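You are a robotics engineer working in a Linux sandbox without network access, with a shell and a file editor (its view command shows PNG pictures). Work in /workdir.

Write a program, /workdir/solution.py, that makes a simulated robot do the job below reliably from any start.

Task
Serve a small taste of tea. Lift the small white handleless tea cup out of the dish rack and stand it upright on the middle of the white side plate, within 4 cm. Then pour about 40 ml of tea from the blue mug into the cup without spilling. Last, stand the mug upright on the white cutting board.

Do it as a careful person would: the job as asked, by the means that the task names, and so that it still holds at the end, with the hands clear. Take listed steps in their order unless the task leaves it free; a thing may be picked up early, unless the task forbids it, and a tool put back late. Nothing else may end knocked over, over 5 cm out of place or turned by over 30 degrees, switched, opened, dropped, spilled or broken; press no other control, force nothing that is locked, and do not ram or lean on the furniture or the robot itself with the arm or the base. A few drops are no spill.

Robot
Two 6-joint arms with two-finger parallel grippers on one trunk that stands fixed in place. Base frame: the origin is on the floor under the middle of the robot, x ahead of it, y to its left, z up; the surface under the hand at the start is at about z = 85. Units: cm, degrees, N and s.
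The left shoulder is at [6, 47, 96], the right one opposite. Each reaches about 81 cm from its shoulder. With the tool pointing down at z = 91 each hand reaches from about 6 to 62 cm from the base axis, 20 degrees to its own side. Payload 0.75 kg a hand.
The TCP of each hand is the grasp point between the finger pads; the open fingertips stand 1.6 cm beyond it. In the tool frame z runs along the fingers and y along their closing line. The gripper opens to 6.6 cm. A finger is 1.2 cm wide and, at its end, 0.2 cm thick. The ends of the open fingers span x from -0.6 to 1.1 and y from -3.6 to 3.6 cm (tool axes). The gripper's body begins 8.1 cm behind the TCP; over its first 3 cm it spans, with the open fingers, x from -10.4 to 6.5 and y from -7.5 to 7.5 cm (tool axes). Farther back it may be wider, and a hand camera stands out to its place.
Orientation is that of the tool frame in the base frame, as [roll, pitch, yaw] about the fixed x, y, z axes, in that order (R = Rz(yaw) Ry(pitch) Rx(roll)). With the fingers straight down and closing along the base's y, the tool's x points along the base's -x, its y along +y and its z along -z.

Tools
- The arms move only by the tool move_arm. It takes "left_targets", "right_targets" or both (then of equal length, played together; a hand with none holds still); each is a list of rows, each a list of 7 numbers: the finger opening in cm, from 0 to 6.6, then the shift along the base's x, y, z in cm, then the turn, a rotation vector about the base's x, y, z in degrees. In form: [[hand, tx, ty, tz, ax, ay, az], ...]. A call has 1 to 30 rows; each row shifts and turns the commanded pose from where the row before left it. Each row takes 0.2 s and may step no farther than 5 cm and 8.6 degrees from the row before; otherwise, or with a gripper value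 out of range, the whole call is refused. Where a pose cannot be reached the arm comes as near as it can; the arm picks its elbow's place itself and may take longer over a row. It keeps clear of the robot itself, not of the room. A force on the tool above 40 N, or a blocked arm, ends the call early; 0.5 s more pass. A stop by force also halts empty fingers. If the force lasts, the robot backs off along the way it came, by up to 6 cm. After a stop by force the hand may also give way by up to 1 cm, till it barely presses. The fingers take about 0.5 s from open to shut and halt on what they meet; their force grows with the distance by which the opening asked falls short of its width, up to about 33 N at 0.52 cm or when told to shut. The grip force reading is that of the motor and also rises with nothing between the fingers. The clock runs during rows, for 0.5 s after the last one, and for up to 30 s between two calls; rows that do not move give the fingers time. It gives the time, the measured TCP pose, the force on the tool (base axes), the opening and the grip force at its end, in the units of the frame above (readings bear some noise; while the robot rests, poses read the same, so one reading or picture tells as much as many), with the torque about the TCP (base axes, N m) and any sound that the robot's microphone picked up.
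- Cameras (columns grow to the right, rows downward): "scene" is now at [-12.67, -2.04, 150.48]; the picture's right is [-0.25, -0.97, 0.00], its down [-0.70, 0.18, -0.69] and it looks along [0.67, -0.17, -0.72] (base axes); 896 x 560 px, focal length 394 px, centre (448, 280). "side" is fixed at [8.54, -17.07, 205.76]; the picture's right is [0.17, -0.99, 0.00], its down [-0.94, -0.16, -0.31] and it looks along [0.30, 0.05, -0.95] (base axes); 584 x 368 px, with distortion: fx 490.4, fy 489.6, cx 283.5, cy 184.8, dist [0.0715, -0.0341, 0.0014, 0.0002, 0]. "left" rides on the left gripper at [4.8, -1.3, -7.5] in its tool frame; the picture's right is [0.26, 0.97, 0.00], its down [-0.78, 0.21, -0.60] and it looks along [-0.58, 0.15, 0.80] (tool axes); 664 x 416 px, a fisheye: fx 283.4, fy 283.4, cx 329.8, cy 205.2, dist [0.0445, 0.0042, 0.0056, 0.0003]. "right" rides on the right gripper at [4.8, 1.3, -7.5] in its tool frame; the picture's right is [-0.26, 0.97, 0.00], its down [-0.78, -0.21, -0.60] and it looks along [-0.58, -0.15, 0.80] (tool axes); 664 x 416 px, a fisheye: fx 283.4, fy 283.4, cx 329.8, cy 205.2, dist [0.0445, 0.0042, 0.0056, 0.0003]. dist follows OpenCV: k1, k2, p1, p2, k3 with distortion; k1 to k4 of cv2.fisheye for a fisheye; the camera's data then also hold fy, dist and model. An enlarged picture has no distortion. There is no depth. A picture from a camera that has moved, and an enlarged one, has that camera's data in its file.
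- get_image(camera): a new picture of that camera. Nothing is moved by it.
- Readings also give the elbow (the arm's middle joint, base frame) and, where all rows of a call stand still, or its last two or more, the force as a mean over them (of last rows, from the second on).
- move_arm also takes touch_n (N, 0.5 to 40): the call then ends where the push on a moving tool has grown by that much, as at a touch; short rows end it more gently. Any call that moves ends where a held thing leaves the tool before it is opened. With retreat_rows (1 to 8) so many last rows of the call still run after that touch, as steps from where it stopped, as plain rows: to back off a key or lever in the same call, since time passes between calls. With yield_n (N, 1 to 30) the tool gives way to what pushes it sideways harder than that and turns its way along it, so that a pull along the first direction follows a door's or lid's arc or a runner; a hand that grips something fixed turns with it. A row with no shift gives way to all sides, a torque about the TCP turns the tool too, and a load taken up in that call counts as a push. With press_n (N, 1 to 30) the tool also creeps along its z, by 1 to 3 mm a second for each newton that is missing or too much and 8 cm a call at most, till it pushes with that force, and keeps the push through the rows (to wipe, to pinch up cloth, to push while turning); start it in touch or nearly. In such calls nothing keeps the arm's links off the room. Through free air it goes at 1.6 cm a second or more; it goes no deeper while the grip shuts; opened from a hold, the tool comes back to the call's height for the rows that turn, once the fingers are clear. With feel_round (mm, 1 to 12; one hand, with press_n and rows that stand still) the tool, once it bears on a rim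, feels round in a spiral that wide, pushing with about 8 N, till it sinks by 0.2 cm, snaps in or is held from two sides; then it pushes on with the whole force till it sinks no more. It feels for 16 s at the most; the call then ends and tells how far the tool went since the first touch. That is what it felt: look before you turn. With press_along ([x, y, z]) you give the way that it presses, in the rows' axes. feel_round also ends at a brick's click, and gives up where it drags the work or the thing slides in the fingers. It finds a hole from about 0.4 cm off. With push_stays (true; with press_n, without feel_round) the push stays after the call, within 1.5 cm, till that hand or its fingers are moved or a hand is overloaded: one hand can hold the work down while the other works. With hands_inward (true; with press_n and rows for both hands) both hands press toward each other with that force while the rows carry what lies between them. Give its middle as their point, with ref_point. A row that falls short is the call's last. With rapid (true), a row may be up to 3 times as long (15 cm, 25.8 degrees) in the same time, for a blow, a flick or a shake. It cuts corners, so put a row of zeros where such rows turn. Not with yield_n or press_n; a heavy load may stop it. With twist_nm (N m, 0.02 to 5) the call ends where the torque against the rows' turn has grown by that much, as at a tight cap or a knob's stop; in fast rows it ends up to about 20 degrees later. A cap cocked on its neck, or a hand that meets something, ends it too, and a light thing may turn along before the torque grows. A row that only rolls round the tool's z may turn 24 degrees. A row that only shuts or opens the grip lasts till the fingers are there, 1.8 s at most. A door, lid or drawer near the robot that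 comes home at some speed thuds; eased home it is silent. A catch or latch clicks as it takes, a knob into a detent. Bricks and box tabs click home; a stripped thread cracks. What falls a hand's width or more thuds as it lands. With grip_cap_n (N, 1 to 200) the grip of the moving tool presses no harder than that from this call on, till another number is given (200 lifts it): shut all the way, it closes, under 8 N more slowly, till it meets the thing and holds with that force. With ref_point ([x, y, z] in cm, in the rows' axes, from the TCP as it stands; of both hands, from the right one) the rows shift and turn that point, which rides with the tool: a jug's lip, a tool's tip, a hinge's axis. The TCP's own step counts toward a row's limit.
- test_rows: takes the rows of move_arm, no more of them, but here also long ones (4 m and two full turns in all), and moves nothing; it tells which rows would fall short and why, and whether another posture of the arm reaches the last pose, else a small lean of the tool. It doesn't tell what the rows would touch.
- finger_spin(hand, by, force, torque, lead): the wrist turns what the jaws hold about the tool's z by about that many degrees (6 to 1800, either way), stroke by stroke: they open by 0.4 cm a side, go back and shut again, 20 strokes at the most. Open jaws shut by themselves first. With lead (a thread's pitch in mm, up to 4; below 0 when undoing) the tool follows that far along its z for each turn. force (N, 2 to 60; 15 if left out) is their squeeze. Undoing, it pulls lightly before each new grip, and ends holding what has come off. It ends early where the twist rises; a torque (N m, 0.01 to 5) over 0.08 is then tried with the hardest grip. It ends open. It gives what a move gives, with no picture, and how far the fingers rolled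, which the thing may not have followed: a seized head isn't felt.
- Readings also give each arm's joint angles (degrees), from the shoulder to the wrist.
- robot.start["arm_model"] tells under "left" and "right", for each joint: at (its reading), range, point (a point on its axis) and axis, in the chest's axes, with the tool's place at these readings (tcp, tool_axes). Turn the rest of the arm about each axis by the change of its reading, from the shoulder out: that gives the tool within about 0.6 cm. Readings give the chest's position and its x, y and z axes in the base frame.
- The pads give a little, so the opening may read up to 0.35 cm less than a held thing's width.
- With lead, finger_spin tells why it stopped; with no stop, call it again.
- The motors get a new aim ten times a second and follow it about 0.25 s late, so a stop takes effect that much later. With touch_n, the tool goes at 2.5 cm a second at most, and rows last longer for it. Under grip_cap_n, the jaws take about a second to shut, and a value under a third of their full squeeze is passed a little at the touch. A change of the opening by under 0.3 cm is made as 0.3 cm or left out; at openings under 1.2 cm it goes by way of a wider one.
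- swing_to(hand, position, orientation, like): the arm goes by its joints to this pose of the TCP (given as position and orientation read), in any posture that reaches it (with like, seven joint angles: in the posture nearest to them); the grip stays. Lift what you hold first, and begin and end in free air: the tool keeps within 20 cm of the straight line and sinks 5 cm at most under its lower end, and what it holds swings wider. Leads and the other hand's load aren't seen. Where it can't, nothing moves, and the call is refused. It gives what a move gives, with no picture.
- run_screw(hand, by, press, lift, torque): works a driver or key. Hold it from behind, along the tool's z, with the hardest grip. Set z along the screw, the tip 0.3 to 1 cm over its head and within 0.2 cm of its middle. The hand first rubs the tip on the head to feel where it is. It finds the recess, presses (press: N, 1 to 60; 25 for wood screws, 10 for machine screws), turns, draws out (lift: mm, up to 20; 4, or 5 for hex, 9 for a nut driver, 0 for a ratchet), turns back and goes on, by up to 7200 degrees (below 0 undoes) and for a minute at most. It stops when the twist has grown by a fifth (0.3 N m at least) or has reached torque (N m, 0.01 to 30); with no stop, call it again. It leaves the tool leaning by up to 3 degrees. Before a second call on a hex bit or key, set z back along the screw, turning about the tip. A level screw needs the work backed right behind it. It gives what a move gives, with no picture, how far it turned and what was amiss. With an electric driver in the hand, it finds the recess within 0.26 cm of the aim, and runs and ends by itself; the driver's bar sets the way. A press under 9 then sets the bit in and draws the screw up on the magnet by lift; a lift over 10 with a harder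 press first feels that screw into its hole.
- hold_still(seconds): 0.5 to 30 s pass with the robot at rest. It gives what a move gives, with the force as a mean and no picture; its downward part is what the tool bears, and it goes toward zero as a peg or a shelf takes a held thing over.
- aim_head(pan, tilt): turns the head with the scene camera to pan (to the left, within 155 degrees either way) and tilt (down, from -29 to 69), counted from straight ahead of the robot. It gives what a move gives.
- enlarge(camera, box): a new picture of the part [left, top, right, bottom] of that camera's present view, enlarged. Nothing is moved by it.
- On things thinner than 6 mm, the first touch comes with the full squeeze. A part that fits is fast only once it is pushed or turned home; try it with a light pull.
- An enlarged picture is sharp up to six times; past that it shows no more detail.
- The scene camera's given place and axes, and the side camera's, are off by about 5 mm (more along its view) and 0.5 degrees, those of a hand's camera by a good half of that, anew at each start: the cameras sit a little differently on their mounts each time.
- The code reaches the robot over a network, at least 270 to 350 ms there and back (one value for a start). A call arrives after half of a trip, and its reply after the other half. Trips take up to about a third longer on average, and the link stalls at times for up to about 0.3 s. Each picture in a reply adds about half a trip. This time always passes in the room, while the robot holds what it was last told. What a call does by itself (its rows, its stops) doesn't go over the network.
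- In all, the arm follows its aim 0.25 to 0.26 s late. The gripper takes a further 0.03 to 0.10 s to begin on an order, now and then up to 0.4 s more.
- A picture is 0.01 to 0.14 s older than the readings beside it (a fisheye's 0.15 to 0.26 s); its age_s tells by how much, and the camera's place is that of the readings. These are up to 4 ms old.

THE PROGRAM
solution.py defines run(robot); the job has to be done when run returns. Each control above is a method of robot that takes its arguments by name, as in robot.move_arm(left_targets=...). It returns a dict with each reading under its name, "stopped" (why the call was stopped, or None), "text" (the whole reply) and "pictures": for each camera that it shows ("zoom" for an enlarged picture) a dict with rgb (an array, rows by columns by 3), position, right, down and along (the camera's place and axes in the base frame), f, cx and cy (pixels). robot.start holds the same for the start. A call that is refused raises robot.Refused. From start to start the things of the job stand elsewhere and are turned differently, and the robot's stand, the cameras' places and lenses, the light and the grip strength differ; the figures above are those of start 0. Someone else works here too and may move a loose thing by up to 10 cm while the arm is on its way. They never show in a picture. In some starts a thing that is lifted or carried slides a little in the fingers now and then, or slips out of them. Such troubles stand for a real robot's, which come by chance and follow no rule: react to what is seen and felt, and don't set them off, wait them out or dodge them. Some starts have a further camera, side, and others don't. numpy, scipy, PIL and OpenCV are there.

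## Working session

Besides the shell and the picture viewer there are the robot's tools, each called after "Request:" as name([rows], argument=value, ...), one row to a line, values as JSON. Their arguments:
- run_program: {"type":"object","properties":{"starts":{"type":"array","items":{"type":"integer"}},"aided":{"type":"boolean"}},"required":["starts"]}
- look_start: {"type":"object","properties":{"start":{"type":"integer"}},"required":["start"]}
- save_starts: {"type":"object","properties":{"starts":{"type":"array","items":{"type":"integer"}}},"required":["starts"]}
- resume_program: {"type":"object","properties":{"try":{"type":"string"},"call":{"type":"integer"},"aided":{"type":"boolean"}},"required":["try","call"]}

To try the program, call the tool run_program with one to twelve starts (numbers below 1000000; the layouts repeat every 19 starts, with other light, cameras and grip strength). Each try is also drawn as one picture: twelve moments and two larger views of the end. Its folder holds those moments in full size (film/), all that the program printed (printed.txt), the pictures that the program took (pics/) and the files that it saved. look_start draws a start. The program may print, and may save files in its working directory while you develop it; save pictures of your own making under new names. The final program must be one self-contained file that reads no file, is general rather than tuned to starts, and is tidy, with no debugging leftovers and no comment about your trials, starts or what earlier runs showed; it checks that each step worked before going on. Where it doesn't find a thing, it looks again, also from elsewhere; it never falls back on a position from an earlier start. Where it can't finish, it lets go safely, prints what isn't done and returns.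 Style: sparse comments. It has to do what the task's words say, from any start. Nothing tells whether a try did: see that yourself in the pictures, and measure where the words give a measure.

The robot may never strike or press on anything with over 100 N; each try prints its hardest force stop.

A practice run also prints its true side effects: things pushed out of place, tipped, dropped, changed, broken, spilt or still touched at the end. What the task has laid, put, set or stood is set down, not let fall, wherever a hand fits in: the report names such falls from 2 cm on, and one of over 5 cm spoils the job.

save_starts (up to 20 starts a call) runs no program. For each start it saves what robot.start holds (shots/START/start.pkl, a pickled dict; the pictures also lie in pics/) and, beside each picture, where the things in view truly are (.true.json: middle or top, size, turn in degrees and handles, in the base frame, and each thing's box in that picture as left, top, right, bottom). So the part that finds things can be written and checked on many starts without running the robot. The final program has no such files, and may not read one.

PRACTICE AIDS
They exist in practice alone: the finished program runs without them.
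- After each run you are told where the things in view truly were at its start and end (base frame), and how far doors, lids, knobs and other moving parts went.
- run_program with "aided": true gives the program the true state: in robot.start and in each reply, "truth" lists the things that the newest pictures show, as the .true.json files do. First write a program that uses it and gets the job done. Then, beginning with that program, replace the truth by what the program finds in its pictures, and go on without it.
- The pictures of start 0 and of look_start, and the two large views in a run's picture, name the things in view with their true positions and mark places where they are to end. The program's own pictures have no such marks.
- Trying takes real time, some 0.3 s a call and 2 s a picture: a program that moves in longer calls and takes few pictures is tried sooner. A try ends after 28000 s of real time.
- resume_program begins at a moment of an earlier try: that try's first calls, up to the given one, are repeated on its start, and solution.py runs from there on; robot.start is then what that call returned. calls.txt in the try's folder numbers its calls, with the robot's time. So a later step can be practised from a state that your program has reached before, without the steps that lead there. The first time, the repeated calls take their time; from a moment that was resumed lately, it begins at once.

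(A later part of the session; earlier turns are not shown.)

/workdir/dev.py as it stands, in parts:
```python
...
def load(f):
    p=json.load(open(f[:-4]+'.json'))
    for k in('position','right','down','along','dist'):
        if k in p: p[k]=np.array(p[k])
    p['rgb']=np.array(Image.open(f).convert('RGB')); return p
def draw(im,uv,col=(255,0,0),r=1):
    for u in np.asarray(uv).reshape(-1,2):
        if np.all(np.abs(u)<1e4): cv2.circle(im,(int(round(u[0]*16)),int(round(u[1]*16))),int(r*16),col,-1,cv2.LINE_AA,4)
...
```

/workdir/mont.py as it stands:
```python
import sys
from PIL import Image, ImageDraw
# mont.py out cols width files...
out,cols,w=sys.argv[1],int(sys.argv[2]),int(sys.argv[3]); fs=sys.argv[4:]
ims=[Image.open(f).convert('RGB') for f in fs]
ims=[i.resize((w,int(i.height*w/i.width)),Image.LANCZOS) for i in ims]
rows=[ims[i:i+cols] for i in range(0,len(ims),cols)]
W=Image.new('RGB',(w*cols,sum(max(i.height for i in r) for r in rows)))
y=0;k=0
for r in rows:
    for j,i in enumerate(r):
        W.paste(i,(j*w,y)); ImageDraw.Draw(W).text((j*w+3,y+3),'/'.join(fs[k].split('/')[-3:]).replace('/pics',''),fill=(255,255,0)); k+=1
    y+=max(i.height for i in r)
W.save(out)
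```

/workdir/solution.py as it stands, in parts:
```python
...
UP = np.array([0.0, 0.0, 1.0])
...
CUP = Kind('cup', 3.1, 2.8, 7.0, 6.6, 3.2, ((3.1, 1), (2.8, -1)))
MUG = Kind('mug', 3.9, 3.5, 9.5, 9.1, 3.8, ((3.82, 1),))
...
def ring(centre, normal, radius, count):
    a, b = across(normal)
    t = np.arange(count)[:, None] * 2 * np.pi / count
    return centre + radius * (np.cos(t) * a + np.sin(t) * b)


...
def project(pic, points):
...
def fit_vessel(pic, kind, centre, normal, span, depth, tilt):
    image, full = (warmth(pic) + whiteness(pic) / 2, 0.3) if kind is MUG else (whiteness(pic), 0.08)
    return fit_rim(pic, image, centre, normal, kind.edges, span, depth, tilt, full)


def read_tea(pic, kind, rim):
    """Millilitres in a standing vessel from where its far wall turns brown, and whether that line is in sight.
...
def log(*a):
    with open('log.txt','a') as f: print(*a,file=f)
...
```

View /tmp/m.png

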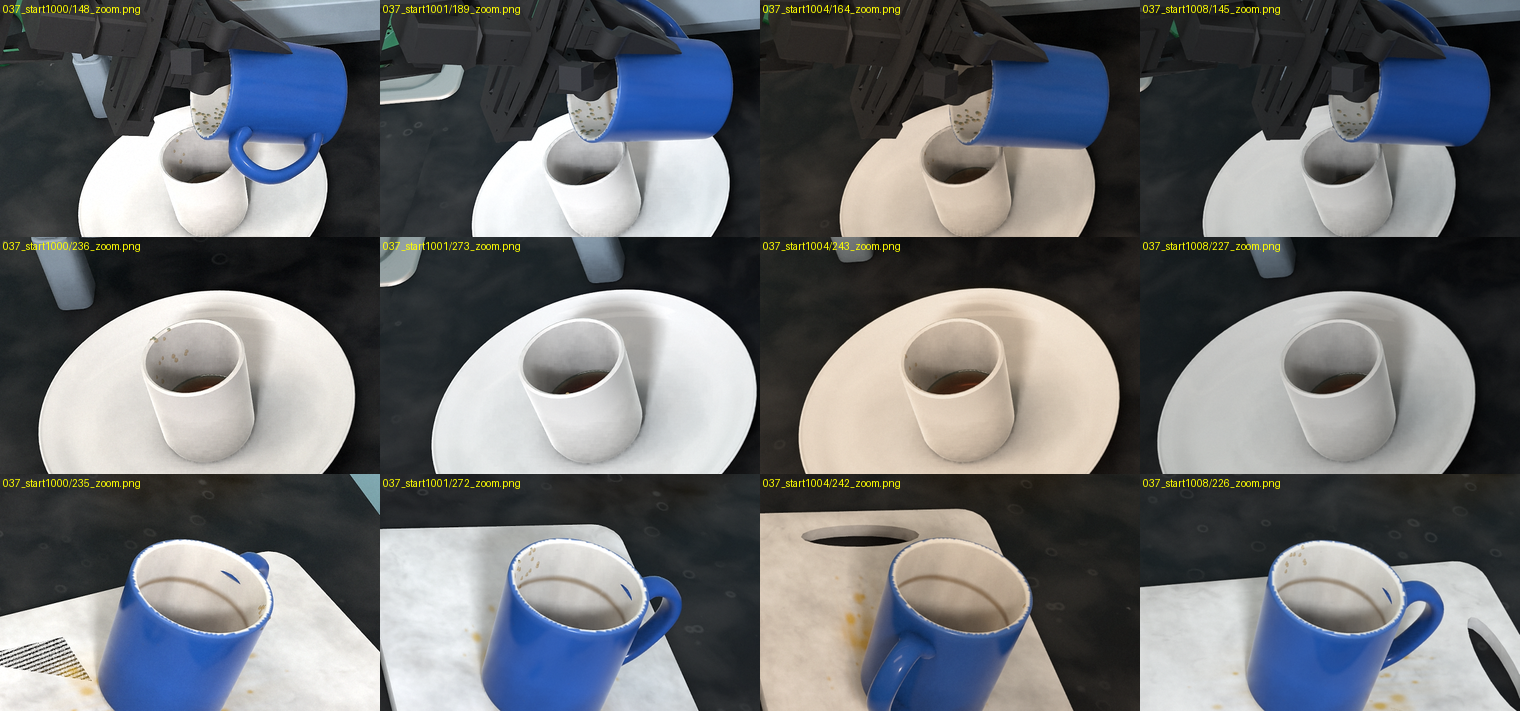

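Request:
run_program(starts=[1010,1011,1012,1013,1014,1015,1016,1017,1018,1019,1020,1021], aided=false)

```text
start 1010: the program ran to its end; ended at 312 s after 201 calls; force stops 0; side effects: none; picture: runs/038_start1010/film.png
truly, at the start (base frame, cm): small tea cup middle [58.0, -7.8, 93.2], turned -90.0 degrees; side plate top [36.0, 11.3, 85.6], turned 24.0 degrees; mug middle [44.3, -10.0, 89.7], turned 76.0 degrees; board top [41.6, -43.6, 86.1], turned -82.0 degrees; beaded rice bowl middle [62.1, -16.3, 123.6], turned -60.0 degrees; plastic board middle [41.6, -43.6, 85.5], turned -82.0 degrees; beaded rice bowl middle [60.3, -17.8, 92.8], turned -90.0 degrees; dish rack middle [63.0, -4.3, 106.0], turned -90.0 degrees
truly, at the end (base frame, cm): small tea cup middle [35.6, 10.5, 89.1], turned -51.0 degrees; side plate top [36.0, 11.3, 85.6], turned 24.0 degrees; mug middle [41.8, -45.6, 90.8], turned -68.0 degrees; plastic board middle [41.6, -43.6, 85.5], turned -82.0 degrees
truly, parts that move: rice cooker heat dial turns from 210 (shut) to 0 (open) degrees: 210 at the start, 210 to 210 on the way, 210 at the end; left store cupboard door turns from 0 (shut) to 108 (open) degrees: 0 at the start, 0 to 0 on the way, 0 at the end
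Done: about 37 ml in the cup.

start 1011: the program ran to its end; ended at 469 s after 280 calls; force stops 0; side effects: none; picture: runs/038_start1011/film.png
truly, at the start (base frame, cm): small tea cup middle [58.0, -2.8, 93.2], turned -90.0 degrees; side plate top [35.9, 23.6, 85.6], turned 72.0 degrees; mug middle [33.6, -1.6, 89.7], turned -42.0 degrees; board top [40.5, -36.7, 86.1], turned -3.0 degrees; beaded rice bowl middle [62.1, -11.3, 123.6], turned -60.0 degrees; side plate middle [35.9, 23.6, 86.0], turned 72.0 degrees; dish rack middle [63.0, 0.8, 106.0], turned -90.0 degrees; plastic board middle [40.5, -36.7, 85.5], turned -3.0 degrees; cream soup bowl middle [60.2, 6.5, 97.8], turned -90.0 degrees; beaded rice bowl middle [60.3, -12.8, 92.8], turned -90.0 degrees; cream soup bowl middle [60.2, 6.4, 96.4], turned -90.0 degrees; cream soup bowl middle [60.2, 6.5, 95.1], turned -90.0 degrees; cream soup bowl middle [60.3, 6.5, 93.7], turned -90.0 degrees; cream soup bowl middle [60.3, 6.5, 92.4], turned -90.0 degrees
truly, at the end (base frame, cm): small tea cup middle [35.0, 23.1, 89.1], turned -81.0 degrees; mug middle [40.3, -38.1, 90.8], turned -84.0 degrees; board top [40.5, -36.7, 86.1], turned -3.0 degrees; plastic board middle [40.5, -36.7, 85.5], turned -3.0 degrees; side plate middle [35.9, 23.6, 86.0], turned 72.0 degrees; scrubbing brush middle [63.0, -52.7, 89.2], turned -90.0 degrees
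truly, parts that move: rice cooker heat dial turns from 210 (shut) to 0 (open) degrees: 210 at the start, 210 to 210 on the way, 210 at the end; left store cupboard door turns from 0 (shut) to 108 (open) degrees: 0 at the start, 0 to 0 on the way, 0 at the end
Setback: the left arm stopped in row 9 (left hand): the held thing left the tool; the commanded pose is now the measured one
Setback: the mug is not in the hand
Setback: the mug has slid in the fingers
Setback: the left arm stopped in row 4 (left hand): the held thing left the tool; the commanded pose is now the measured one
Setback: the mug is not in the hand
Done: about 40 ml in the cup.

start 1012: the program ran to its end; ended at 387 s after 246 calls; force stops 0; side effects: none; picture: runs/038_start1012/film.png
truly, at the start (base frame, cm): small tea cup middle [58.0, -2.8, 93.2], turned -90.0 degrees; side plate top [34.7, 20.8, 85.6], turned 79.0 degrees; mug middle [36.2, -3.8, 89.7], turned -47.0 degrees; board top [38.0, -40.1, 86.1], turned -108.0 degrees; beaded rice bowl middle [62.1, -11.3, 123.6], turned -60.0 degrees; dish rack middle [63.0, 0.8, 106.0], turned -90.0 degrees; beaded rice bowl middle [60.3, -12.8, 92.8], turned -90.0 degrees; plastic board middle [38.0, -40.1, 85.5], turned -108.0 degrees; side plate middle [34.7, 20.8, 86.0], turned 79.0 degrees; cream soup bowl middle [60.2, 6.5, 97.8], turned -90.0 degrees; cream soup bowl middle [60.2, 6.4, 96.4], turned -90.0 degrees; cream soup bowl middle [60.2, 6.5, 95.1], turned -90.0 degrees
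truly, at the end (base frame, cm): small tea cup middle [34.5, 20.6, 89.1], turned -51.0 degrees; side plate top [34.7, 20.8, 85.6], turned 79.0 degrees; mug middle [39.6, -39.2, 90.8], turned 41.0 degrees; board top [38.0, -40.1, 86.1], turned -108.0 degrees; plastic board middle [38.0, -40.1, 85.5], turned -108.0 degrees; side plate middle [34.7, 20.8, 86.0], turned 79.0 degrees
truly, parts that move: rice cooker heat dial turns from 210 (shut) to 0 (open) degrees: 210 at the start, 210 to 210 on the way, 210 at the end; left store cupboard door turns from 0 (shut) to 108 (open) degrees: 0 at the start, 0 to 0 on the way, 0 at the end
Done: about 41 ml in the cup.

start 1013: the program ran to its end; ended at 334 s after 199 calls; force stops 0; side effects: none; picture: runs/038_start1013/film.png
truly, at the start (base frame, cm): small tea cup middle [58.0, -2.8, 93.2], turned -90.0 degrees; side plate top [35.9, 15.2, 85.6], turned 17.0 degrees; mug middle [41.8, -7.1, 89.7], turned -91.0 degrees; board top [41.0, -42.2, 86.1], turned 105.0 degrees; beaded rice bowl middle [62.1, -11.3, 123.6], turned -60.0 degrees; dish rack middle [63.0, 0.8, 106.0], turned -90.0 degrees; beaded rice bowl middle [60.3, -12.8, 92.8], turned -90.0 degrees; plastic board middle [41.0, -42.2, 85.5], turned 105.0 degrees; cream soup bowl middle [60.2, 6.5, 97.8], turned -90.0 degrees; cream soup bowl middle [60.2, 6.4, 96.4], turned -90.0 degrees; cream soup bowl middle [60.2, 6.5, 95.1], turned -90.0 degrees
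truly, at the end (base frame, cm): small tea cup middle [35.7, 15.2, 89.1], turned -49.0 degrees; side plate top [35.9, 15.2, 85.6], turned 17.0 degrees; mug middle [40.4, -41.1, 90.8], turned 115.0 degrees; board top [41.0, -42.2, 86.1], turned 105.0 degrees; plastic board middle [41.0, -42.2, 85.5], turned 105.0 degrees; side plate middle [35.9, 15.2, 86.0], turned 17.0 degrees; scrubbing brush middle [63.0, -52.7, 89.2], turned -90.0 degrees
truly, parts that move: rice cooker heat dial turns from 210 (shut) to 0 (open) degrees: 210 at the start, 210 to 210 on the way, 210 at the end; left store cupboard door turns from 0 (shut) to 108 (open) degrees: 0 at the start, 0 to 0 on the way, 0 at the end
Done: about 41 ml in the cup.

start 1014: the program ran to its end; ended at 404 s after 243 calls; force stops 0; side effects: none; picture: runs/038_start1014/film.png
truly, at the start (base frame, cm): small tea cup middle [58.0, -2.8, 93.2], turned -90.0 degrees; side plate top [37.8, 17.5, 85.6], turned -84.0 degrees; mug middle [42.9, -14.4, 89.7], turned 36.0 degrees; board top [40.8, -34.4, 86.1], turned -174.0 degrees; beaded rice bowl middle [62.1, -11.3, 123.6], turned -60.0 degrees; dish rack middle [63.0, 0.8, 106.0], turned -90.0 degrees; plastic board middle [40.8, -34.4, 85.5], turned -174.0 degrees; beaded rice bowl middle [60.3, -12.8, 92.8], turned -90.0 degrees; side plate middle [37.8, 17.5, 86.0], turned -84.0 degrees; cream soup bowl middle [60.2, 6.5, 97.8], turned -90.0 degrees
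truly, at the end (base frame, cm): small tea cup middle [37.2, 18.1, 89.1], turned -27.0 degrees; side plate top [37.8, 17.5, 85.6], turned -84.0 degrees; mug middle [41.1, -33.0, 90.8], turned 90.0 degrees; board top [40.8, -34.4, 86.1], turned -175.0 degrees; plastic board middle [40.8, -34.4, 85.5], turned -175.0 degrees; side plate middle [37.8, 17.5, 86.0], turned -84.0 degrees; scrubbing brush middle [63.0, -52.7, 89.2], turned -90.0 degrees
truly, parts that move: rice cooker heat dial turns from 210 (shut) to 0 (open) degrees: 210 at the start, 210 to 210 on the way, 210 at the end; left store cupboard door turns from 0 (shut) to 108 (open) degrees: 0 at the start, 0 to 0 on the way, 0 at the end
Done: about 42 ml in the cup.

start 1015: the program ran to its end; ended at 350 s after 224 calls; force stops 0; side effects: none; picture: runs/038_start1015/film.png
truly, at the start (base frame, cm): small tea cup middle [58.0, -2.8, 93.2], turned -90.0 degrees; side plate top [34.7, 23.2, 85.6], turned 101.0 degrees; mug middle [38.7, -3.8, 89.7], turned -122.0 degrees; board top [47.4, -39.8, 86.1], turned 87.0 degrees; side plate middle [34.7, 23.2, 86.0], turned 101.0 degrees; beaded rice bowl middle [62.1, -11.3, 123.6], turned -60.0 degrees; dish rack middle [63.0, 0.7, 106.0], turned -90.0 degrees; cream soup bowl middle [60.2, 6.5, 97.8], turned -90.0 degrees; cream soup bowl middle [60.2, 6.4, 96.4], turned -90.0 degrees; cream soup bowl middle [60.2, 6.5, 95.1], turned -90.0 degrees; cream soup bowl middle [60.3, 6.5, 93.7], turned -90.0 degrees; cream soup bowl middle [60.3, 6.5, 92.4], turned -90.0 degrees; beaded rice bowl middle [60.3, -12.8, 92.8], turned -90.0 degrees
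truly, at the end (base frame, cm): small tea cup middle [34.8, 23.2, 89.1], turned -53.0 degrees; side plate top [34.7, 23.2, 85.6], turned 101.0 degrees; mug middle [49.0, -40.4, 90.8], turned -31.0 degrees; board top [47.4, -39.8, 86.1], turned 87.0 degrees; plastic board middle [47.4, -39.8, 85.5], turned 87.0 degrees; side plate middle [34.7, 23.2, 86.0], turned 101.0 degrees; scrubbing brush middle [63.0, -52.7, 89.2], turned -90.0 degrees
truly, parts that move: rice cooker heat dial turns from 210 (shut) to 0 (open) degrees: 210 at the start, 210 to 210 on the way, 210 at the end; left store cupboard door turns from 0 (shut) to 108 (open) degrees: 0 at the start, 0 to 0 on the way, 0 at the end
Done: about 40 ml in the cup.

start 1016: the program ran to its end; ended at 382 s after 225 calls; force stops 0; side effects: none; picture: runs/038_start1016/film.png
truly, at the start (base frame, cm): small tea cup middle [58.0, -2.8, 93.2], turned -90.0 degrees; side plate top [38.8, 16.0, 85.6], turned 11.0 degrees; mug middle [40.8, -16.1, 89.7], turned -166.0 degrees; board top [39.5, -40.9, 86.1], turned 33.0 degrees; beaded rice bowl middle [62.1, -11.3, 123.6], turned -60.0 degrees; dish rack middle [63.0, 0.8, 106.0], turned -90.0 degrees; beaded rice bowl middle [60.3, -12.8, 92.8], turned -90.0 degrees; plastic board middle [39.5, -40.9, 85.5], turned 33.0 degrees; cream soup bowl middle [60.2, 6.5, 97.8], turned -90.0 degrees; cream soup bowl middle [60.2, 6.4, 96.4], turned -90.0 degrees; cream soup bowl middle [60.2, 6.5, 95.1], turned -90.0 degrees
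truly, at the end (base frame, cm): small tea cup middle [39.0, 16.4, 89.1], turned -41.0 degrees; side plate top [38.8, 16.0, 85.6], turned 11.0 degrees; mug middle [37.9, -40.0, 90.8], turned 133.0 degrees; board top [39.5, -40.9, 86.1], turned 33.0 degrees; plastic board middle [39.5, -40.9, 85.5], turned 33.0 degrees; side plate middle [38.8, 16.0, 86.0], turned 11.0 degrees; scrubbing brush middle [63.0, -52.7, 89.2], turned -90.0 degrees
truly, parts that move: rice cooker heat dial turns from 210 (shut) to 0 (open) degrees: 210 at the start, 210 to 210 on the way, 210 at the end; left store cupboard door turns from 0 (shut) to 108 (open) degrees: 0 at the start, 0 to 0 on the way, 0 at the end
Done: about 36 ml in the cup.

start 1017: the program ran to its end; ended at 329 s after 201 calls; force stops 0; side effects: none; picture: runs/038_start1017/film.png
truly, at the start (base frame, cm): small tea cup middle [58.0, -2.8, 93.2], turned -90.0 degrees; side plate top [36.8, 13.7, 85.6], turned -179.0 degrees; mug middle [45.3, -9.8, 89.7], turned 76.0 degrees; board top [41.8, -41.4, 86.1], turned -114.0 degrees; beaded rice bowl middle [62.1, -11.3, 123.6], turned -60.0 degrees; dish rack middle [63.0, 0.8, 106.0], turned -90.0 degrees; beaded rice bowl middle [60.3, -12.8, 92.8], turned -90.0 degrees; plastic board middle [41.8, -41.4, 85.5], turned -114.0 degrees; cream soup bowl middle [60.2, 6.5, 97.8], turned -90.0 degrees; cream soup bowl middle [60.2, 6.4, 96.4], turned -90.0 degrees; cream soup bowl middle [60.2, 6.5, 95.1], turned -90.0 degrees
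truly, at the end (base frame, cm): small tea cup middle [36.8, 12.0, 89.1], turned -58.0 degrees; side plate top [36.8, 13.7, 85.6], turned -179.0 degrees; mug middle [42.7, -42.7, 90.8], turned -25.0 degrees; board top [41.8, -41.4, 86.1], turned -114.0 degrees; plastic board middle [41.8, -41.4, 85.5], turned -114.0 degrees; scrubbing brush middle [63.0, -52.7, 89.2], turned -90.0 degrees
truly, parts that move: rice cooker heat dial turns from 210 (shut) to 0 (open) degrees: 210 at the start, 210 to 210 on the way, 210 at the end; left store cupboard door turns from 0 (shut) to 108 (open) degrees: 0 at the start, 0 to 0 on the way, 0 at the end
Done: about 41 ml in the cup.

start 1018: the program ran to its end; ended at 343 s after 220 calls; force stops 0; side effects: none; picture: runs/038_start1018/film.png
truly, at the start (base frame, cm): small tea cup middle [58.0, -2.8, 93.2], turned -90.0 degrees; side plate top [37.2, 24.9, 85.6], turned 154.0 degrees; mug middle [34.2, 2.6, 89.7], turned 149.0 degrees; board top [34.7, -33.7, 86.1], turned 86.0 degrees; beaded rice bowl middle [62.1, -11.3, 123.6], turned -60.0 degrees; side plate middle [37.2, 24.9, 86.0], turned 154.0 degrees; plastic board middle [34.7, -33.7, 85.5], turned 86.0 degrees; dish rack middle [63.0, 0.7, 106.0], turned -90.0 degrees; beaded rice bowl middle [60.3, -12.8, 92.8], turned -90.0 degrees; cream soup bowl middle [60.2, 6.5, 97.8], turned -90.0 degrees; cream soup bowl middle [60.2, 6.4, 96.4], turned -90.0 degrees; cream soup bowl middle [60.2, 6.5, 95.1], turned -90.0 degrees
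truly, at the end (base frame, cm): small tea cup middle [37.6, 25.0, 89.1], turned -39.0 degrees; side plate top [37.2, 24.9, 85.6], turned 154.0 degrees; mug middle [35.5, -36.2, 90.8], turned -86.0 degrees; board top [34.7, -33.7, 86.1], turned 86.0 degrees; plastic board middle [34.7, -33.7, 85.5], turned 86.0 degrees; side plate middle [37.2, 24.9, 86.0], turned 154.0 degrees; scrubbing brush middle [63.0, -52.7, 89.2], turned -90.0 degrees
truly, parts that move: rice cooker heat dial turns from 210 (shut) to 0 (open) degrees: 210 at the start, 210 to 210 on the way, 210 at the end; left store cupboard door turns from 0 (shut) to 108 (open) degrees: 0 at the start, 0 to 0 on the way, 0 at the end
Done: about 40 ml in the cup.

start 1019: the program ran to its end; ended at 424 s after 262 calls; force stops 0; side effects: none; picture: runs/038_start1019/film.png
truly, at the start (base frame, cm): small tea cup middle [58.0, -2.8, 93.2], turned -90.0 degrees; side plate top [40.4, 10.7, 85.6], turned -89.0 degrees; mug middle [36.5, -7.6, 89.7], turned 73.0 degrees; board top [36.0, -38.7, 86.1], turned 101.0 degrees; beaded rice bowl middle [62.1, -11.3, 123.6], turned -60.0 degrees; plastic board middle [36.0, -38.7, 85.5], turned 101.0 degrees; beaded rice bowl middle [60.3, -12.8, 92.8], turned -90.0 degrees; dish rack middle [63.0, 0.8, 106.0], turned -90.0 degrees
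truly, at the end (base frame, cm): small tea cup middle [39.5, 11.5, 89.1], turned -18.0 degrees; side plate top [40.4, 10.7, 85.6], turned -89.0 degrees; mug middle [37.1, -40.5, 90.8], turned -58.0 degrees; board top [36.0, -38.7, 86.1], turned 101.0 degrees; plastic board middle [36.0, -38.7, 85.5], turned 101.0 degrees; scrubbing brush middle [63.0, -52.7, 89.2], turned -90.0 degrees
truly, parts that move: rice cooker heat dial turns from 210 (shut) to 0 (open) degrees: 210 at the start, 210 to 210 on the way, 210 at the end; left store cupboard door turns from 0 (shut) to 108 (open) degrees: 0 at the start, 0 to 0 on the way, 0 at the end
Done: about 47 ml in the cup.

start 1020: the program ran to its end; ended at 372 s after 241 calls; force stops 0; side effects: none; picture: runs/038_start1020/film.png
truly, at the start (base frame, cm): small tea cup middle [58.0, -2.8, 93.2], turned -90.0 degrees; side plate top [38.9, 18.8, 85.6], turned -81.0 degrees; mug middle [36.0, -6.5, 89.7], turned 142.0 degrees; board top [38.4, -33.8, 86.1], turned 175.0 degrees; beaded rice bowl middle [62.1, -11.3, 123.6], turned -60.0 degrees; plastic board middle [38.4, -33.8, 85.5], turned 175.0 degrees; beaded rice bowl middle [60.3, -12.8, 92.8], turned -90.0 degrees; dish rack middle [63.0, 0.7, 106.0], turned -90.0 degrees; side plate middle [38.9, 18.8, 86.0], turned -81.0 degrees; cream soup bowl middle [60.2, 6.5, 97.8], turned -90.0 degrees
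truly, at the end (base frame, cm): small tea cup middle [39.0, 19.3, 89.1], turned -41.0 degrees; side plate top [38.9, 18.8, 85.6], turned -81.0 degrees; mug middle [37.7, -35.3, 90.8], turned -86.0 degrees; board top [38.4, -33.8, 86.1], turned 175.0 degrees; plastic board middle [38.4, -33.8, 85.5], turned 175.0 degrees; side plate middle [38.9, 18.8, 86.0], turned -81.0 degrees; scrubbing brush middle [63.0, -52.7, 89.2], turned -90.0 degrees
truly, parts that move: rice cooker heat dial turns from 210 (shut) to 0 (open) degrees: 210 at the start, 210 to 210 on the way, 210 at the end; left store cupboard door turns from 0 (shut) to 108 (open) degrees: 0 at the start, 0 to 0 on the way, 0 at the end
Done: about 45 ml in the cup.

start 1021: the program ran to its end; ended at 497 s after 306 calls; force stops 0; side effects: none; picture: runs/038_start1021/film.png
truly, at the start (base frame, cm): small tea cup middle [58.0, -7.8, 93.2], turned -90.0 degrees; side plate top [37.2, 18.1, 85.6], turned -109.0 degrees; mug middle [31.5, -18.2, 89.7], turned 151.0 degrees; board top [40.7, -46.9, 86.1], turned -40.0 degrees; beaded rice bowl middle [62.1, -16.3, 123.6], turned -60.0 degrees; dish rack middle [63.0, -4.2, 106.0], turned -90.0 degrees; beaded rice bowl middle [60.3, -17.8, 92.8], turned -90.0 degrees; cream soup bowl middle [60.2, 1.5, 97.8], turned -90.0 degrees; cream soup bowl middle [60.2, 1.4, 96.4], turned -90.0 degrees; plastic board middle [40.7, -46.9, 85.5], turned -40.0 degrees; side plate middle [37.2, 18.1, 86.0], turned -109.0 degrees; cream soup bowl middle [60.2, 1.5, 95.1], turned -90.0 degrees; cream soup bowl middle [60.3, 1.5, 93.7], turned -90.0 degrees
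truly, at the end (base frame, cm): small tea cup middle [37.2, 18.7, 89.1], turned -23.0 degrees; side plate top [37.2, 18.1, 85.6], turned -109.0 degrees; mug middle [39.9, -48.1, 90.8], turned -99.0 degrees; board top [40.7, -46.9, 86.1], turned -40.0 degrees; plastic board middle [40.7, -46.9, 85.5], turned -40.0 degrees; side plate middle [37.2, 18.1, 86.0], turned -109.0 degrees
truly, parts that move: rice cooker heat dial turns from 210 (shut) to 0 (open) degrees: 210 at the start, 210 to 210 on the way, 210 at the end; left store cupboard door turns from 0 (shut) to 108 (open) degrees: 0 at the start, 0 to 0 on the way, 0 at the end
Setback: the mug has slid in the fingers
Setback: the mug has slid in the fingers
Setback: the mug has slid in the fingers
Done: about 41 ml in the cup.
```

```bash
cd /workdir && for s in 1010 1011 1012 1013 1014 1015 1016 1017 1018 1019 1020 1021; do echo -n "$s: "; grep "   mug .*True" runs/038_start$s/log.txt | awk '{printf "%s ", $(NF-1)}'; tail -1 runs/038_start$s/printed.txt; grep DOSE runs/038_start$s/log.txt; done; grep "SETB\|held\|carry\|STOP\|touched" runs/038_start1011/log.txt | cut -c1-140 | sed -n 6,32p
```

```text
1010: 68.5 32.7 Done: about 37 ml in the cup.
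DOSE tea 68.5 wanted 24.8 peak 78.8 tilt 60.4 poured 15.5 total 15.5 lag 2.0
DOSE tea 53.0 wanted 22.0 peak 83.0 tilt 60.3 poured 21.4 total 36.9 lag 1.8
1011: 73.1 66.2 67.3 66.2 66.2 68.5 24.6 Done: about 40 ml in the cup.
DOSE tea 68.5 wanted 24.8 peak 78.8 tilt 62.2 poured 28.8 total 28.8 lag -0.8
DOSE tea 39.7 wanted 10.1 peak 80.0 tilt 62.1 poured 8.1 total 36.9 lag -0.6
1012: 93.9 89.3 90.4 37.3 Done: about 41 ml in the cup.
DOSE tea 90.4 wanted 24.8 peak 75.0 tilt 59.2 poured 13.1 total 13.1 lag 2.3
DOSE tea 77.4 wanted 24.3 peak 79.1 tilt 59.3 poured 17.2 total 30.3 lag 3.4
DOSE tea 60.1 wanted 8.7 peak 79.9 tilt 60.1 poured 5.2 total 35.5 lag 4.1
DOSE tea 55.0 wanted 6.0 peak 80.8 tilt 60.9 poured 5.9 total 41.4 lag 3.8
1013: 65.0 25.8 Done: about 41 ml in the cup.
DOSE tea 65.0 wanted 24.8 peak 79.5 tilt 58.1 poured 23.6 total 23.6 lag 0.2
DOSE tea 41.4 wanted 14.7 peak 82.0 tilt 58.6 poured 17.7 total 41.4 lag -0.8
1014: 73.1 73.1 73.1 69.7 26.9 Done: about 42 ml in the cup.
DOSE tea 69.7 wanted 24.8 peak 78.6 tilt 60.7 poured 29.6 total 29.6 lag -1.0
DOSE tea 40.1 wanted 9.4 peak 79.6 tilt 60.8 poured 12.6 total 42.1 lag -2.1
1015: 75.4 75.4 74.3 32.7 Done: about 40 ml in the cup.
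DOSE tea 74.3 wanted 24.8 peak 77.8 tilt 61.3 poured 15.5 total 15.5 lag 1.9
DOSE tea 58.8 wanted 22.0 peak 81.7 tilt 61.2 poured 25.9 total 41.4 lag 0.8
1016: 66.2 31.6 Done: about 36 ml in the cup.
DOSE tea 66.2 wanted 24.8 peak 79.3 tilt 60.0 poured 36.9 total 36.9 lag -2.6
1017: 59.3 17.7 Done: about 41 ml in the cup.
DOSE tea 59.3 wanted 24.8 peak 80.6 tilt 61.5 poured 28.8 total 28.8 lag -0.9
DOSE tea 30.4 wanted 10.1 peak 82.0 tilt 61.0 poured 12.6 total 41.4 lag -1.9
1018: 74.3 74.3 73.1 33.9 Done: about 40 ml in the cup.
DOSE tea 73.1 wanted 24.8 peak 78.0 tilt 58.4 poured 34.7 total 34.7 lag -2.0
DOSE tea 38.4 wanted 6.0 peak 77.9 tilt 57.9 poured 5.2 total 39.9 lag -2.1
1019: 67.3 66.2 67.3 66.2 23.5 Done: about 47 ml in the cup.
DOSE tea 66.2 wanted 24.8 peak 79.3 tilt 61.9 poured 17.5 total 17.5 lag 1.6
DOSE tea 48.7 wanted 20.3 peak 83.1 tilt 61.9 poured 29.1 total 46.6 lag -0.9
1020: 70.8 70.8 70.8 69.7 29.2 Done: about 45 ml in the cup.
DOSE tea 69.7 wanted 24.8 peak 78.6 tilt 57.4 poured 24.1 total 24.1 lag 0.1
DOSE tea 45.5 wanted 14.3 peak 80.9 tilt 57.3 poured 21.7 total 45.8 lag -2.0
1021: 68.5 69.7 68.5 70.8 70.8 72.0 35.0 35.0 Done: about 41 ml in the cup.
DOSE tea 72.0 wanted 24.8 peak 78.2 tilt 57.8 poured 22.9 total 22.9 lag 0.4
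DOSE tea 49.1 wanted 15.4 peak 80.6 tilt 57.8 poured 18.5 total 41.4 lag -0.7
   held [ 0.08 -0.49  0.01] [ -0.22  -1.44 -57.28] [0.39, 0.45, 0.17, 0.14] 0.29 depth 3.27
   held [ 0.11 -0.5   0.01] [ -0.51  -1.42 -57.28] [0.39, 0.46, 0.27, 0.15] 0.29 depth 3.25
   held [ 0.07 -0.48 -0.  ] [  0.47  -2.15 -57.26] [0.37, 0.43, 0.25, 0.12] 0.29 depth 3.25
   touched [ 0.12 -0.11  0.24]
   held [ 0.12 -0.2   1.11] [ -0.64   1.82 -57.27] [0.37, 0.47, 0.44, 0.37] 0.47 depth 2.69
   held [ 0.17 -0.21  0.14] [ -0.87   1.24 -57.28] [0.53, 0.52, 0.39, 0.08] 0.47 depth 2.55
STOP stopped in row 9 (left hand): the held thing left the tool; the commanded pose is now the measured one [33.4   2.8  99.05] 51.5
SETBACK the left arm stopped in row 9 (left hand): the held thing left the tool; the commanded pose is now the measured one
SETBACK in let_go the mug is not in the hand
   held [ 0.59 -0.1   3.06] [  1.72   1.2  -57.26] [0.07, 0.59, 0.55, 0.52] 0.5 depth 0.74
   touched [-0.09 -0.17  0.12]
SETBACK the mug has slid in the fingers
   held [ 0.24 -0.22 -0.14] [ -2.54  -1.45 -57.23] [0.4, 0.36, 0.07, 0.07] 0.44 depth 3.94
   held [ 0.22 -0.31  0.09] [ -3.74  -1.43 -57.16] [0.5, 0.5, 0.23, 0.1] 0.44 depth 3.85
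   held [ 0.28 -0.28  0.34] [ -3.59   0.31 -57.19] [0.42, 0.38, 0.12, 0.09] 0.42 depth 3.51
   held [ 0.28 -0.25  0.65] [ -5.06   1.11 -57.06] [0.4, 0.37, 0.28, 0.14] 0.41 depth 2.86
STOP stopped in row 4 (left hand): the held thing left the tool; the commanded pose is now the measured one [ 37.98  12.93 101.92] 36.7
SETBACK the left arm stopped in row 4 (left hand): the held thing left the tool; the commanded pose is now the measured one
SETBACK in let_go the mug is not in the hand
   held [ 0.33 -0.54 -0.3 ] [  0.19  -3.02 -57.22] [0.51, 0.35, 0.11, 0.08] 0.41 depth 4.1
   held [ 0.37 -0.63  0.03] [  0.37  -2.79 -57.23] [0.5, 0.52, 0.1, 0.06] 0.41 depth 4.07
   held [ 0.45 -0.61  0.04] [  0.65  -2.68 -57.23] [0.49, 0.28, 0.22, 0.12] 0.4 depth 4.03
   held [ 0.41 -0.58  0.07] [ -0.47  -2.53 -57.24] [0.39, 0.23, 0.21, 0.11] 0.4 depth 3.96
   held [ 0.37 -0.55 -0.02] [ -0.24  -2.17 -57.26] [0.42, 0.32, 0.08, 0.07] 0.4 depth 3.98
   held [ 0.39 -0.5  -0.03] [ -0.11  -2.18 -57.26] [0.44, 0.34, 0.09, 0.08] 0.39 depth 4.01
   held [ 0.27 -0.34  0.16] [ -2.03  -0.27 -57.26] [0.43, 0.42, 0.08, 0.18] 0.36 depth 3.85
   held [ 0.3  -0.37 -0.01] [ -2.17  -0.09 -57.26] [0.46, 0.42, 0.34, 0.13] 0.36 depth 3.87
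```

View /workdir/runs/038_start1011/film.png

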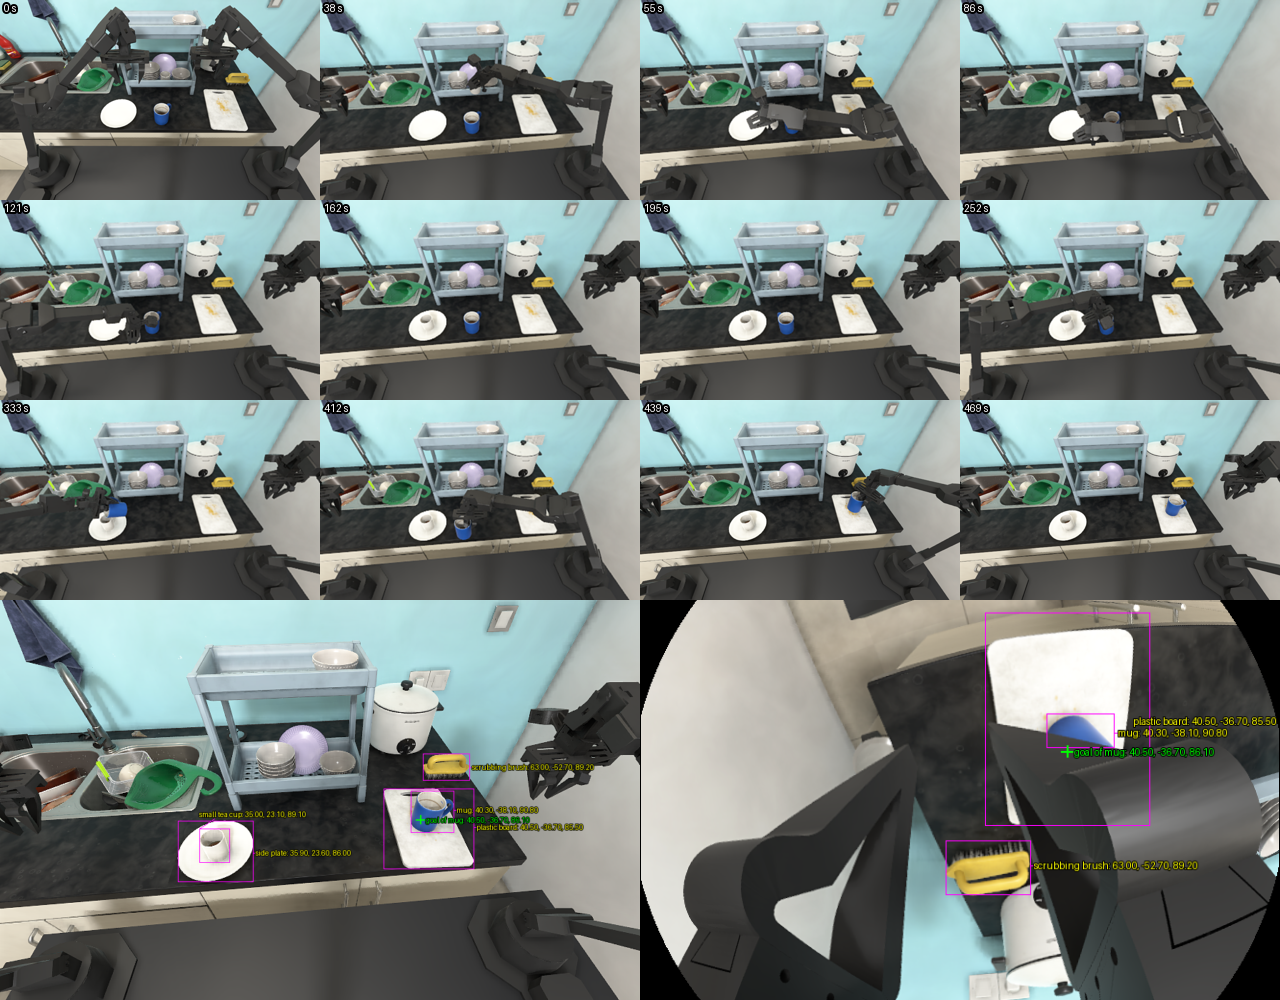

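```bash
cd /workdir && grep "   mug \|   plate\|SETB\|examine cup" runs/038_start1011/log.txt | cut -c1-120 | sed -n 8,30p; d=runs/038_start1012; ls $d/pics/*zoom.png | head -12 | tr '\n' ' '; grep "   mug " $d/log.txt
```

```text
   plate 0.86 [36.   22.25 87.  ]@0
   plate 1.0 [35.5  22.25 87.  ]@0
   mug [31.76 -1.23 94.5 ]@-44 tea 67.3 True
   examine cup [35.5  22.25 92.6 ] [35.37 22.26 91.73] 0.76
SETBACK the left arm stopped in row 9 (left hand): the held thing left the tool; the commanded pose is now the measured 
SETBACK in let_go the mug is not in the hand
   plate 1.0 [35.5  22.25 87.  ]@0
   mug [31.67  1.64 94.5 ]@36 tea 66.2 True
   examine cup [34.66 21.92 92.6 ] [35.29 22.23 91.83] 0.77
SETBACK the mug has slid in the fingers
   plate 1.0 [35.5  22.25 87.  ]@0
   mug [31.56  1.74 94.5 ]@40 tea 66.2 True
   examine cup [34.66 21.93 92.6 ] [35.3  22.23 91.82] 0.78
SETBACK the left arm stopped in row 4 (left hand): the held thing left the tool; the commanded pose is now the measured 
SETBACK in let_go the mug is not in the hand
   plate 1.0 [35.5  22.25 87.  ]@0
   mug [39.87  6.43 94.5 ]@-124 tea 68.5 True
   examine cup [34.66 21.93 92.6 ] [35.28 22.23 91.84] 0.78
   plate 0.76 [35.5  22.75 87.  ]@0
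   examine cup [34.66 21.93 92.6 ] [35.29 22.23 91.83] 0.72
   examine cup [34.67 21.93 92.6 ] [34.7  22.07 92.5 ] 0.52
   examine cup [34.62 22.03 92.6 ] [34.64 22.03 92.58] 0.45
   examine cup [34.62 22.02 92.6 ] [34.53 21.92 92.9 ] 0.43
runs/038_start1012/pics/006_zoom.png runs/038_start1012/pics/007_zoom.png runs/038_start1012/pics/008_zoom.png runs/038_start1012/pics/009_zoom.png runs/038_start1012/pics/083_zoom.png runs/038_start1012/pics/084_zoom.png runs/038_start1012/pics/127_zoom.png runs/038_start1012/pics/128_zoom.png runs/038_start1012/pics/152_zoom.png runs/038_start1012/pics/155_zoom.png runs/038_start1012/pics/157_zoom.png runs/038_start1012/pics/160_zoom.png    mug [35.36 -1.95 94.5 ]@-44 tea 93.9 True
   mug [35.68 -1.85 94.5 ]@-44 tea 89.3 True
   mug [35.44 -1.97 94.5 ]@-44 tea 90.4 True
   mug [29.98  1.91 94.5 ]@96 tea 37.3 True
   mug [ 39.23 -40.13  95.6 ]@40 tea 125.8 False
```

```bash
cd /workdir && d=runs/038_start1012/pics; python3 mont.py /tmp/m.png 3 500 $d/127_zoom.png $(ls $d/*zoom.png | tail -4 | head -1) $(ls $d/*zoom.png | tail -1); ls shots | head -30 | tr '\n' ' '
```

```text
0 1 10 11 12 13 14 15 16 17 18 19 2 3 4 5 6 7 8 9 
```

View /tmp/m.png

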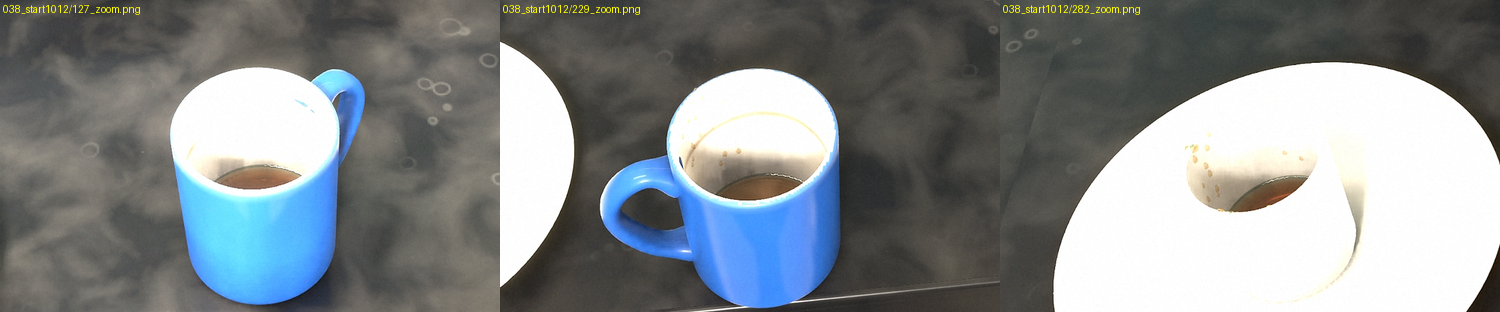

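```bash
cd /workdir && grep "examine\|cup holds\|by arm\|fused\|lip miss\|plate" runs/038_start1012/log.txt | cut -c1-150; cat > ov.py <<'E'
import sys; from dev import *; import solution as S
from solution import *
out=[]
for f,kind,guess in [(sys.argv[1]+'/pics/127_zoom.png',MUG,[35.44,-1.97,94.5]),(sys.argv[1]+'/pics/229_zoom.png',MUG,[29.98,1.91,94.5]),(sys.argv[1]+'/pics/282_zoom.png',CUP,None)]:
    p=load(f)
    if guess is None:
        import re
        l=[l for l in open(sys.argv[1]+'/log.txt') if 'examine cup' in l][-1]; guess=[float(x) for x in re.search(r'\[(.*?)\]',l)[1].split()]
    rim,n,q=fit_vessel(p,kind,np.array(guess),UP,1.5,.3,1); t,s=read_tea(p,kind,rim); print(rim,q,t,s)
    im=p['rgb'].copy()
    for r in (kind.radius,kind.inner): draw(im,project(p,ring(rim,UP,r,60)),(255,0,0),1)
    draw(im,project(p,ring(rim-UP*(kind.depth-t/np.pi/kind.inner**2),UP,kind.inner,60)),(0,200,0),1)
    draw(im,project(p,ring(rim-UP*kind.height,UP,kind.radius,60)),(255,0,255),1)
    c=project(p,rim-UP*3).astype(int); out.append(cv2.resize(im[max(0,c[1]-230):c[1]+230,c[0]-230:c[0]+230],(520,520)))
Image.fromarray(np.hstack(out)).save('/tmp/m.png')
E
python3 ov.py runs/038_start1012
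```

```text
   plate 1.0 [35.   21.75 87.  ]@0
   examine mug [35.5 -1.5 94.5] [35.36 -1.97 94.6 ] 0.32
   examine mug [35.5 -1.5 94.5] [35.37 -1.95 94.49] 0.41
   examine cup [59.05 -1.9  96.7 ] [58.53 -1.93 97.11] 0.36
STEP the cup on the middle of the plate
   plate 0.85 [35. 22. 87.]@0
   plate 1.0 [35.   21.75 87.  ]@0
   examine mug [35.5 -1.5 94.5] [35.49 -1.85 94.71] 0.46
   examine cup [29.61  6.   92.  ] [30.59  6.87 92.58] 0.59
STEP the cup on the middle of the plate
   plate 0.86 [35.25 22.   87.  ]@0
   plate 1.0 [35.   21.75 87.  ]@0
   examine mug [35.5 -1.5 94.5] [35.37 -1.97 94.59] 0.32
   examine cup [35.   21.75 92.6 ] [34.91 21.61 92.54] 0.28
   plate 0.8 [35.25 21.5  87.  ]@0
   examine cup [34.86 21.59 92.6 ] [34.96 21.66 92.45] 0.37
   examine cup [34.83 21.6  92.6 ] [34.97 21.68 92.44] 0.33
   by arm [ 1.57 -1.47  7.72] by head [0.49 0.16 7.58] tilt 58.9 hand 59.5 [0.46, 0.46, 0.46]
   fused [0.57 0.12 7.54] by hand cam [ 0.75 -0.27  8.25] 0.36
lip miss [ 0.5  -1.71 -1.11] tilt 58.9
   examine cup [34.84 21.61 92.6 ] [34.81 21.58 92.66] 0.32
   by arm [ 2.14 -3.16  6.7 ] by head [ 0.62 -1.8   7.06] tilt 59.2 hand 59.1 [0.45, 0.38, 0.46]
   fused [ 1.03 -1.7   6.67] by hand cam [ 1.38 -1.48  5.46] 0.45
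lip miss [-0.34 -0.11  0.25] tilt 59.2
   examine cup [34.86 21.6  92.6 ] [34.81 21.57 92.66] 0.31
   cup holds 13.1 False
   examine cup [34.85 21.6  92.6 ] [34.85 21.6  92.62] 0.33
   by arm [ 1.66 -3.33  6.85] by head [ 0.19 -2.    7.23] tilt 59.3 hand 59.0 [0.45, 0.42, 0.45]
   fused [ 0.6  -1.9   6.84] by hand cam [ 0.87 -1.95  6.01] 0.37
lip miss [ 0.19  0.16 -0.06] tilt 59.3
   examine cup [34.87 21.61 92.6 ] [34.8  21.57 92.67] 0.33
   cup holds 30.3 True
   examine cup [34.86 21.6  92.6 ] [34.82 21.58 92.65] 0.32
   by arm [ 1.88 -3.19  6.41] by head [ 0.83 -1.59  6.17] tilt 59.6 hand 59.7 [0.4, 0.39, 0.4]
   fused [ 0.89 -1.64  6.15] by hand cam [ 1.15 -1.3   4.69] 0.41
lip miss [-0.26 -0.2   0.81] tilt 59.6
   examine cup [34.86 21.6  92.6 ] [34.91 21.64 92.52] 0.32
   by arm [ 1.54 -3.35  7.32] by head [ 0.51 -1.79  7.12] tilt 60.1 hand 60.0 [0.43, 0.42, 0.43]
   fused [ 0.58 -1.84  7.08] by hand cam [ 0.69 -2.01  6.65] 0.38
lip miss [ 0.28  0.19 -0.42] tilt 60.1
   examine cup [34.85 21.61 92.6 ] [34.81 21.58 92.66] 0.31
   cup holds 35.5 True
   examine cup [34.86 21.6  92.6 ] [34.8  21.57 92.68] 0.37
   by arm [ 2.09 -3.65  6.24] by head [ 0.91 -2.12  6.14] tilt 60.5 hand 60.7 [0.38, 0.38, 0.38]
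   fused [ 1.07 -2.13  6.02] by hand cam [ 1.28 -2.12  5.18] 0.42
lip miss [-0.37  0.42  0.8 ] tilt 60.5
   examine cup [34.86 21.6  92.6 ] [34.88 21.62 92.57] 0.32
   by arm [ 1.77 -3.26  7.19] by head [ 0.77 -1.7   7.07] tilt 60.9 hand 60.8 [0.42, 0.42, 0.42]
   fused [ 0.86 -1.74  7.02] by hand cam [ 1.14 -1.35  5.73] 0.38
lip miss [-0.28 -0.05 -0.03] tilt 60.9
   examine cup [34.85 21.61 92.6 ] [34.8  21.57 92.67] 0.35
   cup holds 41.4 True
   plate 0.82 [34.75 21.75 87.  ]@0
   plate 1.0 [35.   21.75 87.  ]@0
   examine mug [30.   2.  94.5] [29.46  1.88 95.19] 0.86
   examine cup [34.86 21.6  92.6 ] [34.85 21.58 92.62] 0.28
   cup holds 40.6 True
   plate 1.0 [35.   21.75 87.  ]@0
   plate 1.0 [35.   21.75 87.  ]@0
   examine mug [ 40.5 -40.5  95.6] [ 39.5  -40.33  95.32] 0.69
   examine cup [34.87 21.59 92.6 ] [34.86 21.59 92.61] 0.28
   cup holds 40.6 True
[35.34 -1.97 94.62] 0.31666666666666665 90.43859851521594 True
[29.45  1.88 95.19] 0.8583333333333333 37.329974706280396 True
[34.86 21.59 92.61] 0.275 40.63964256683746 True
```

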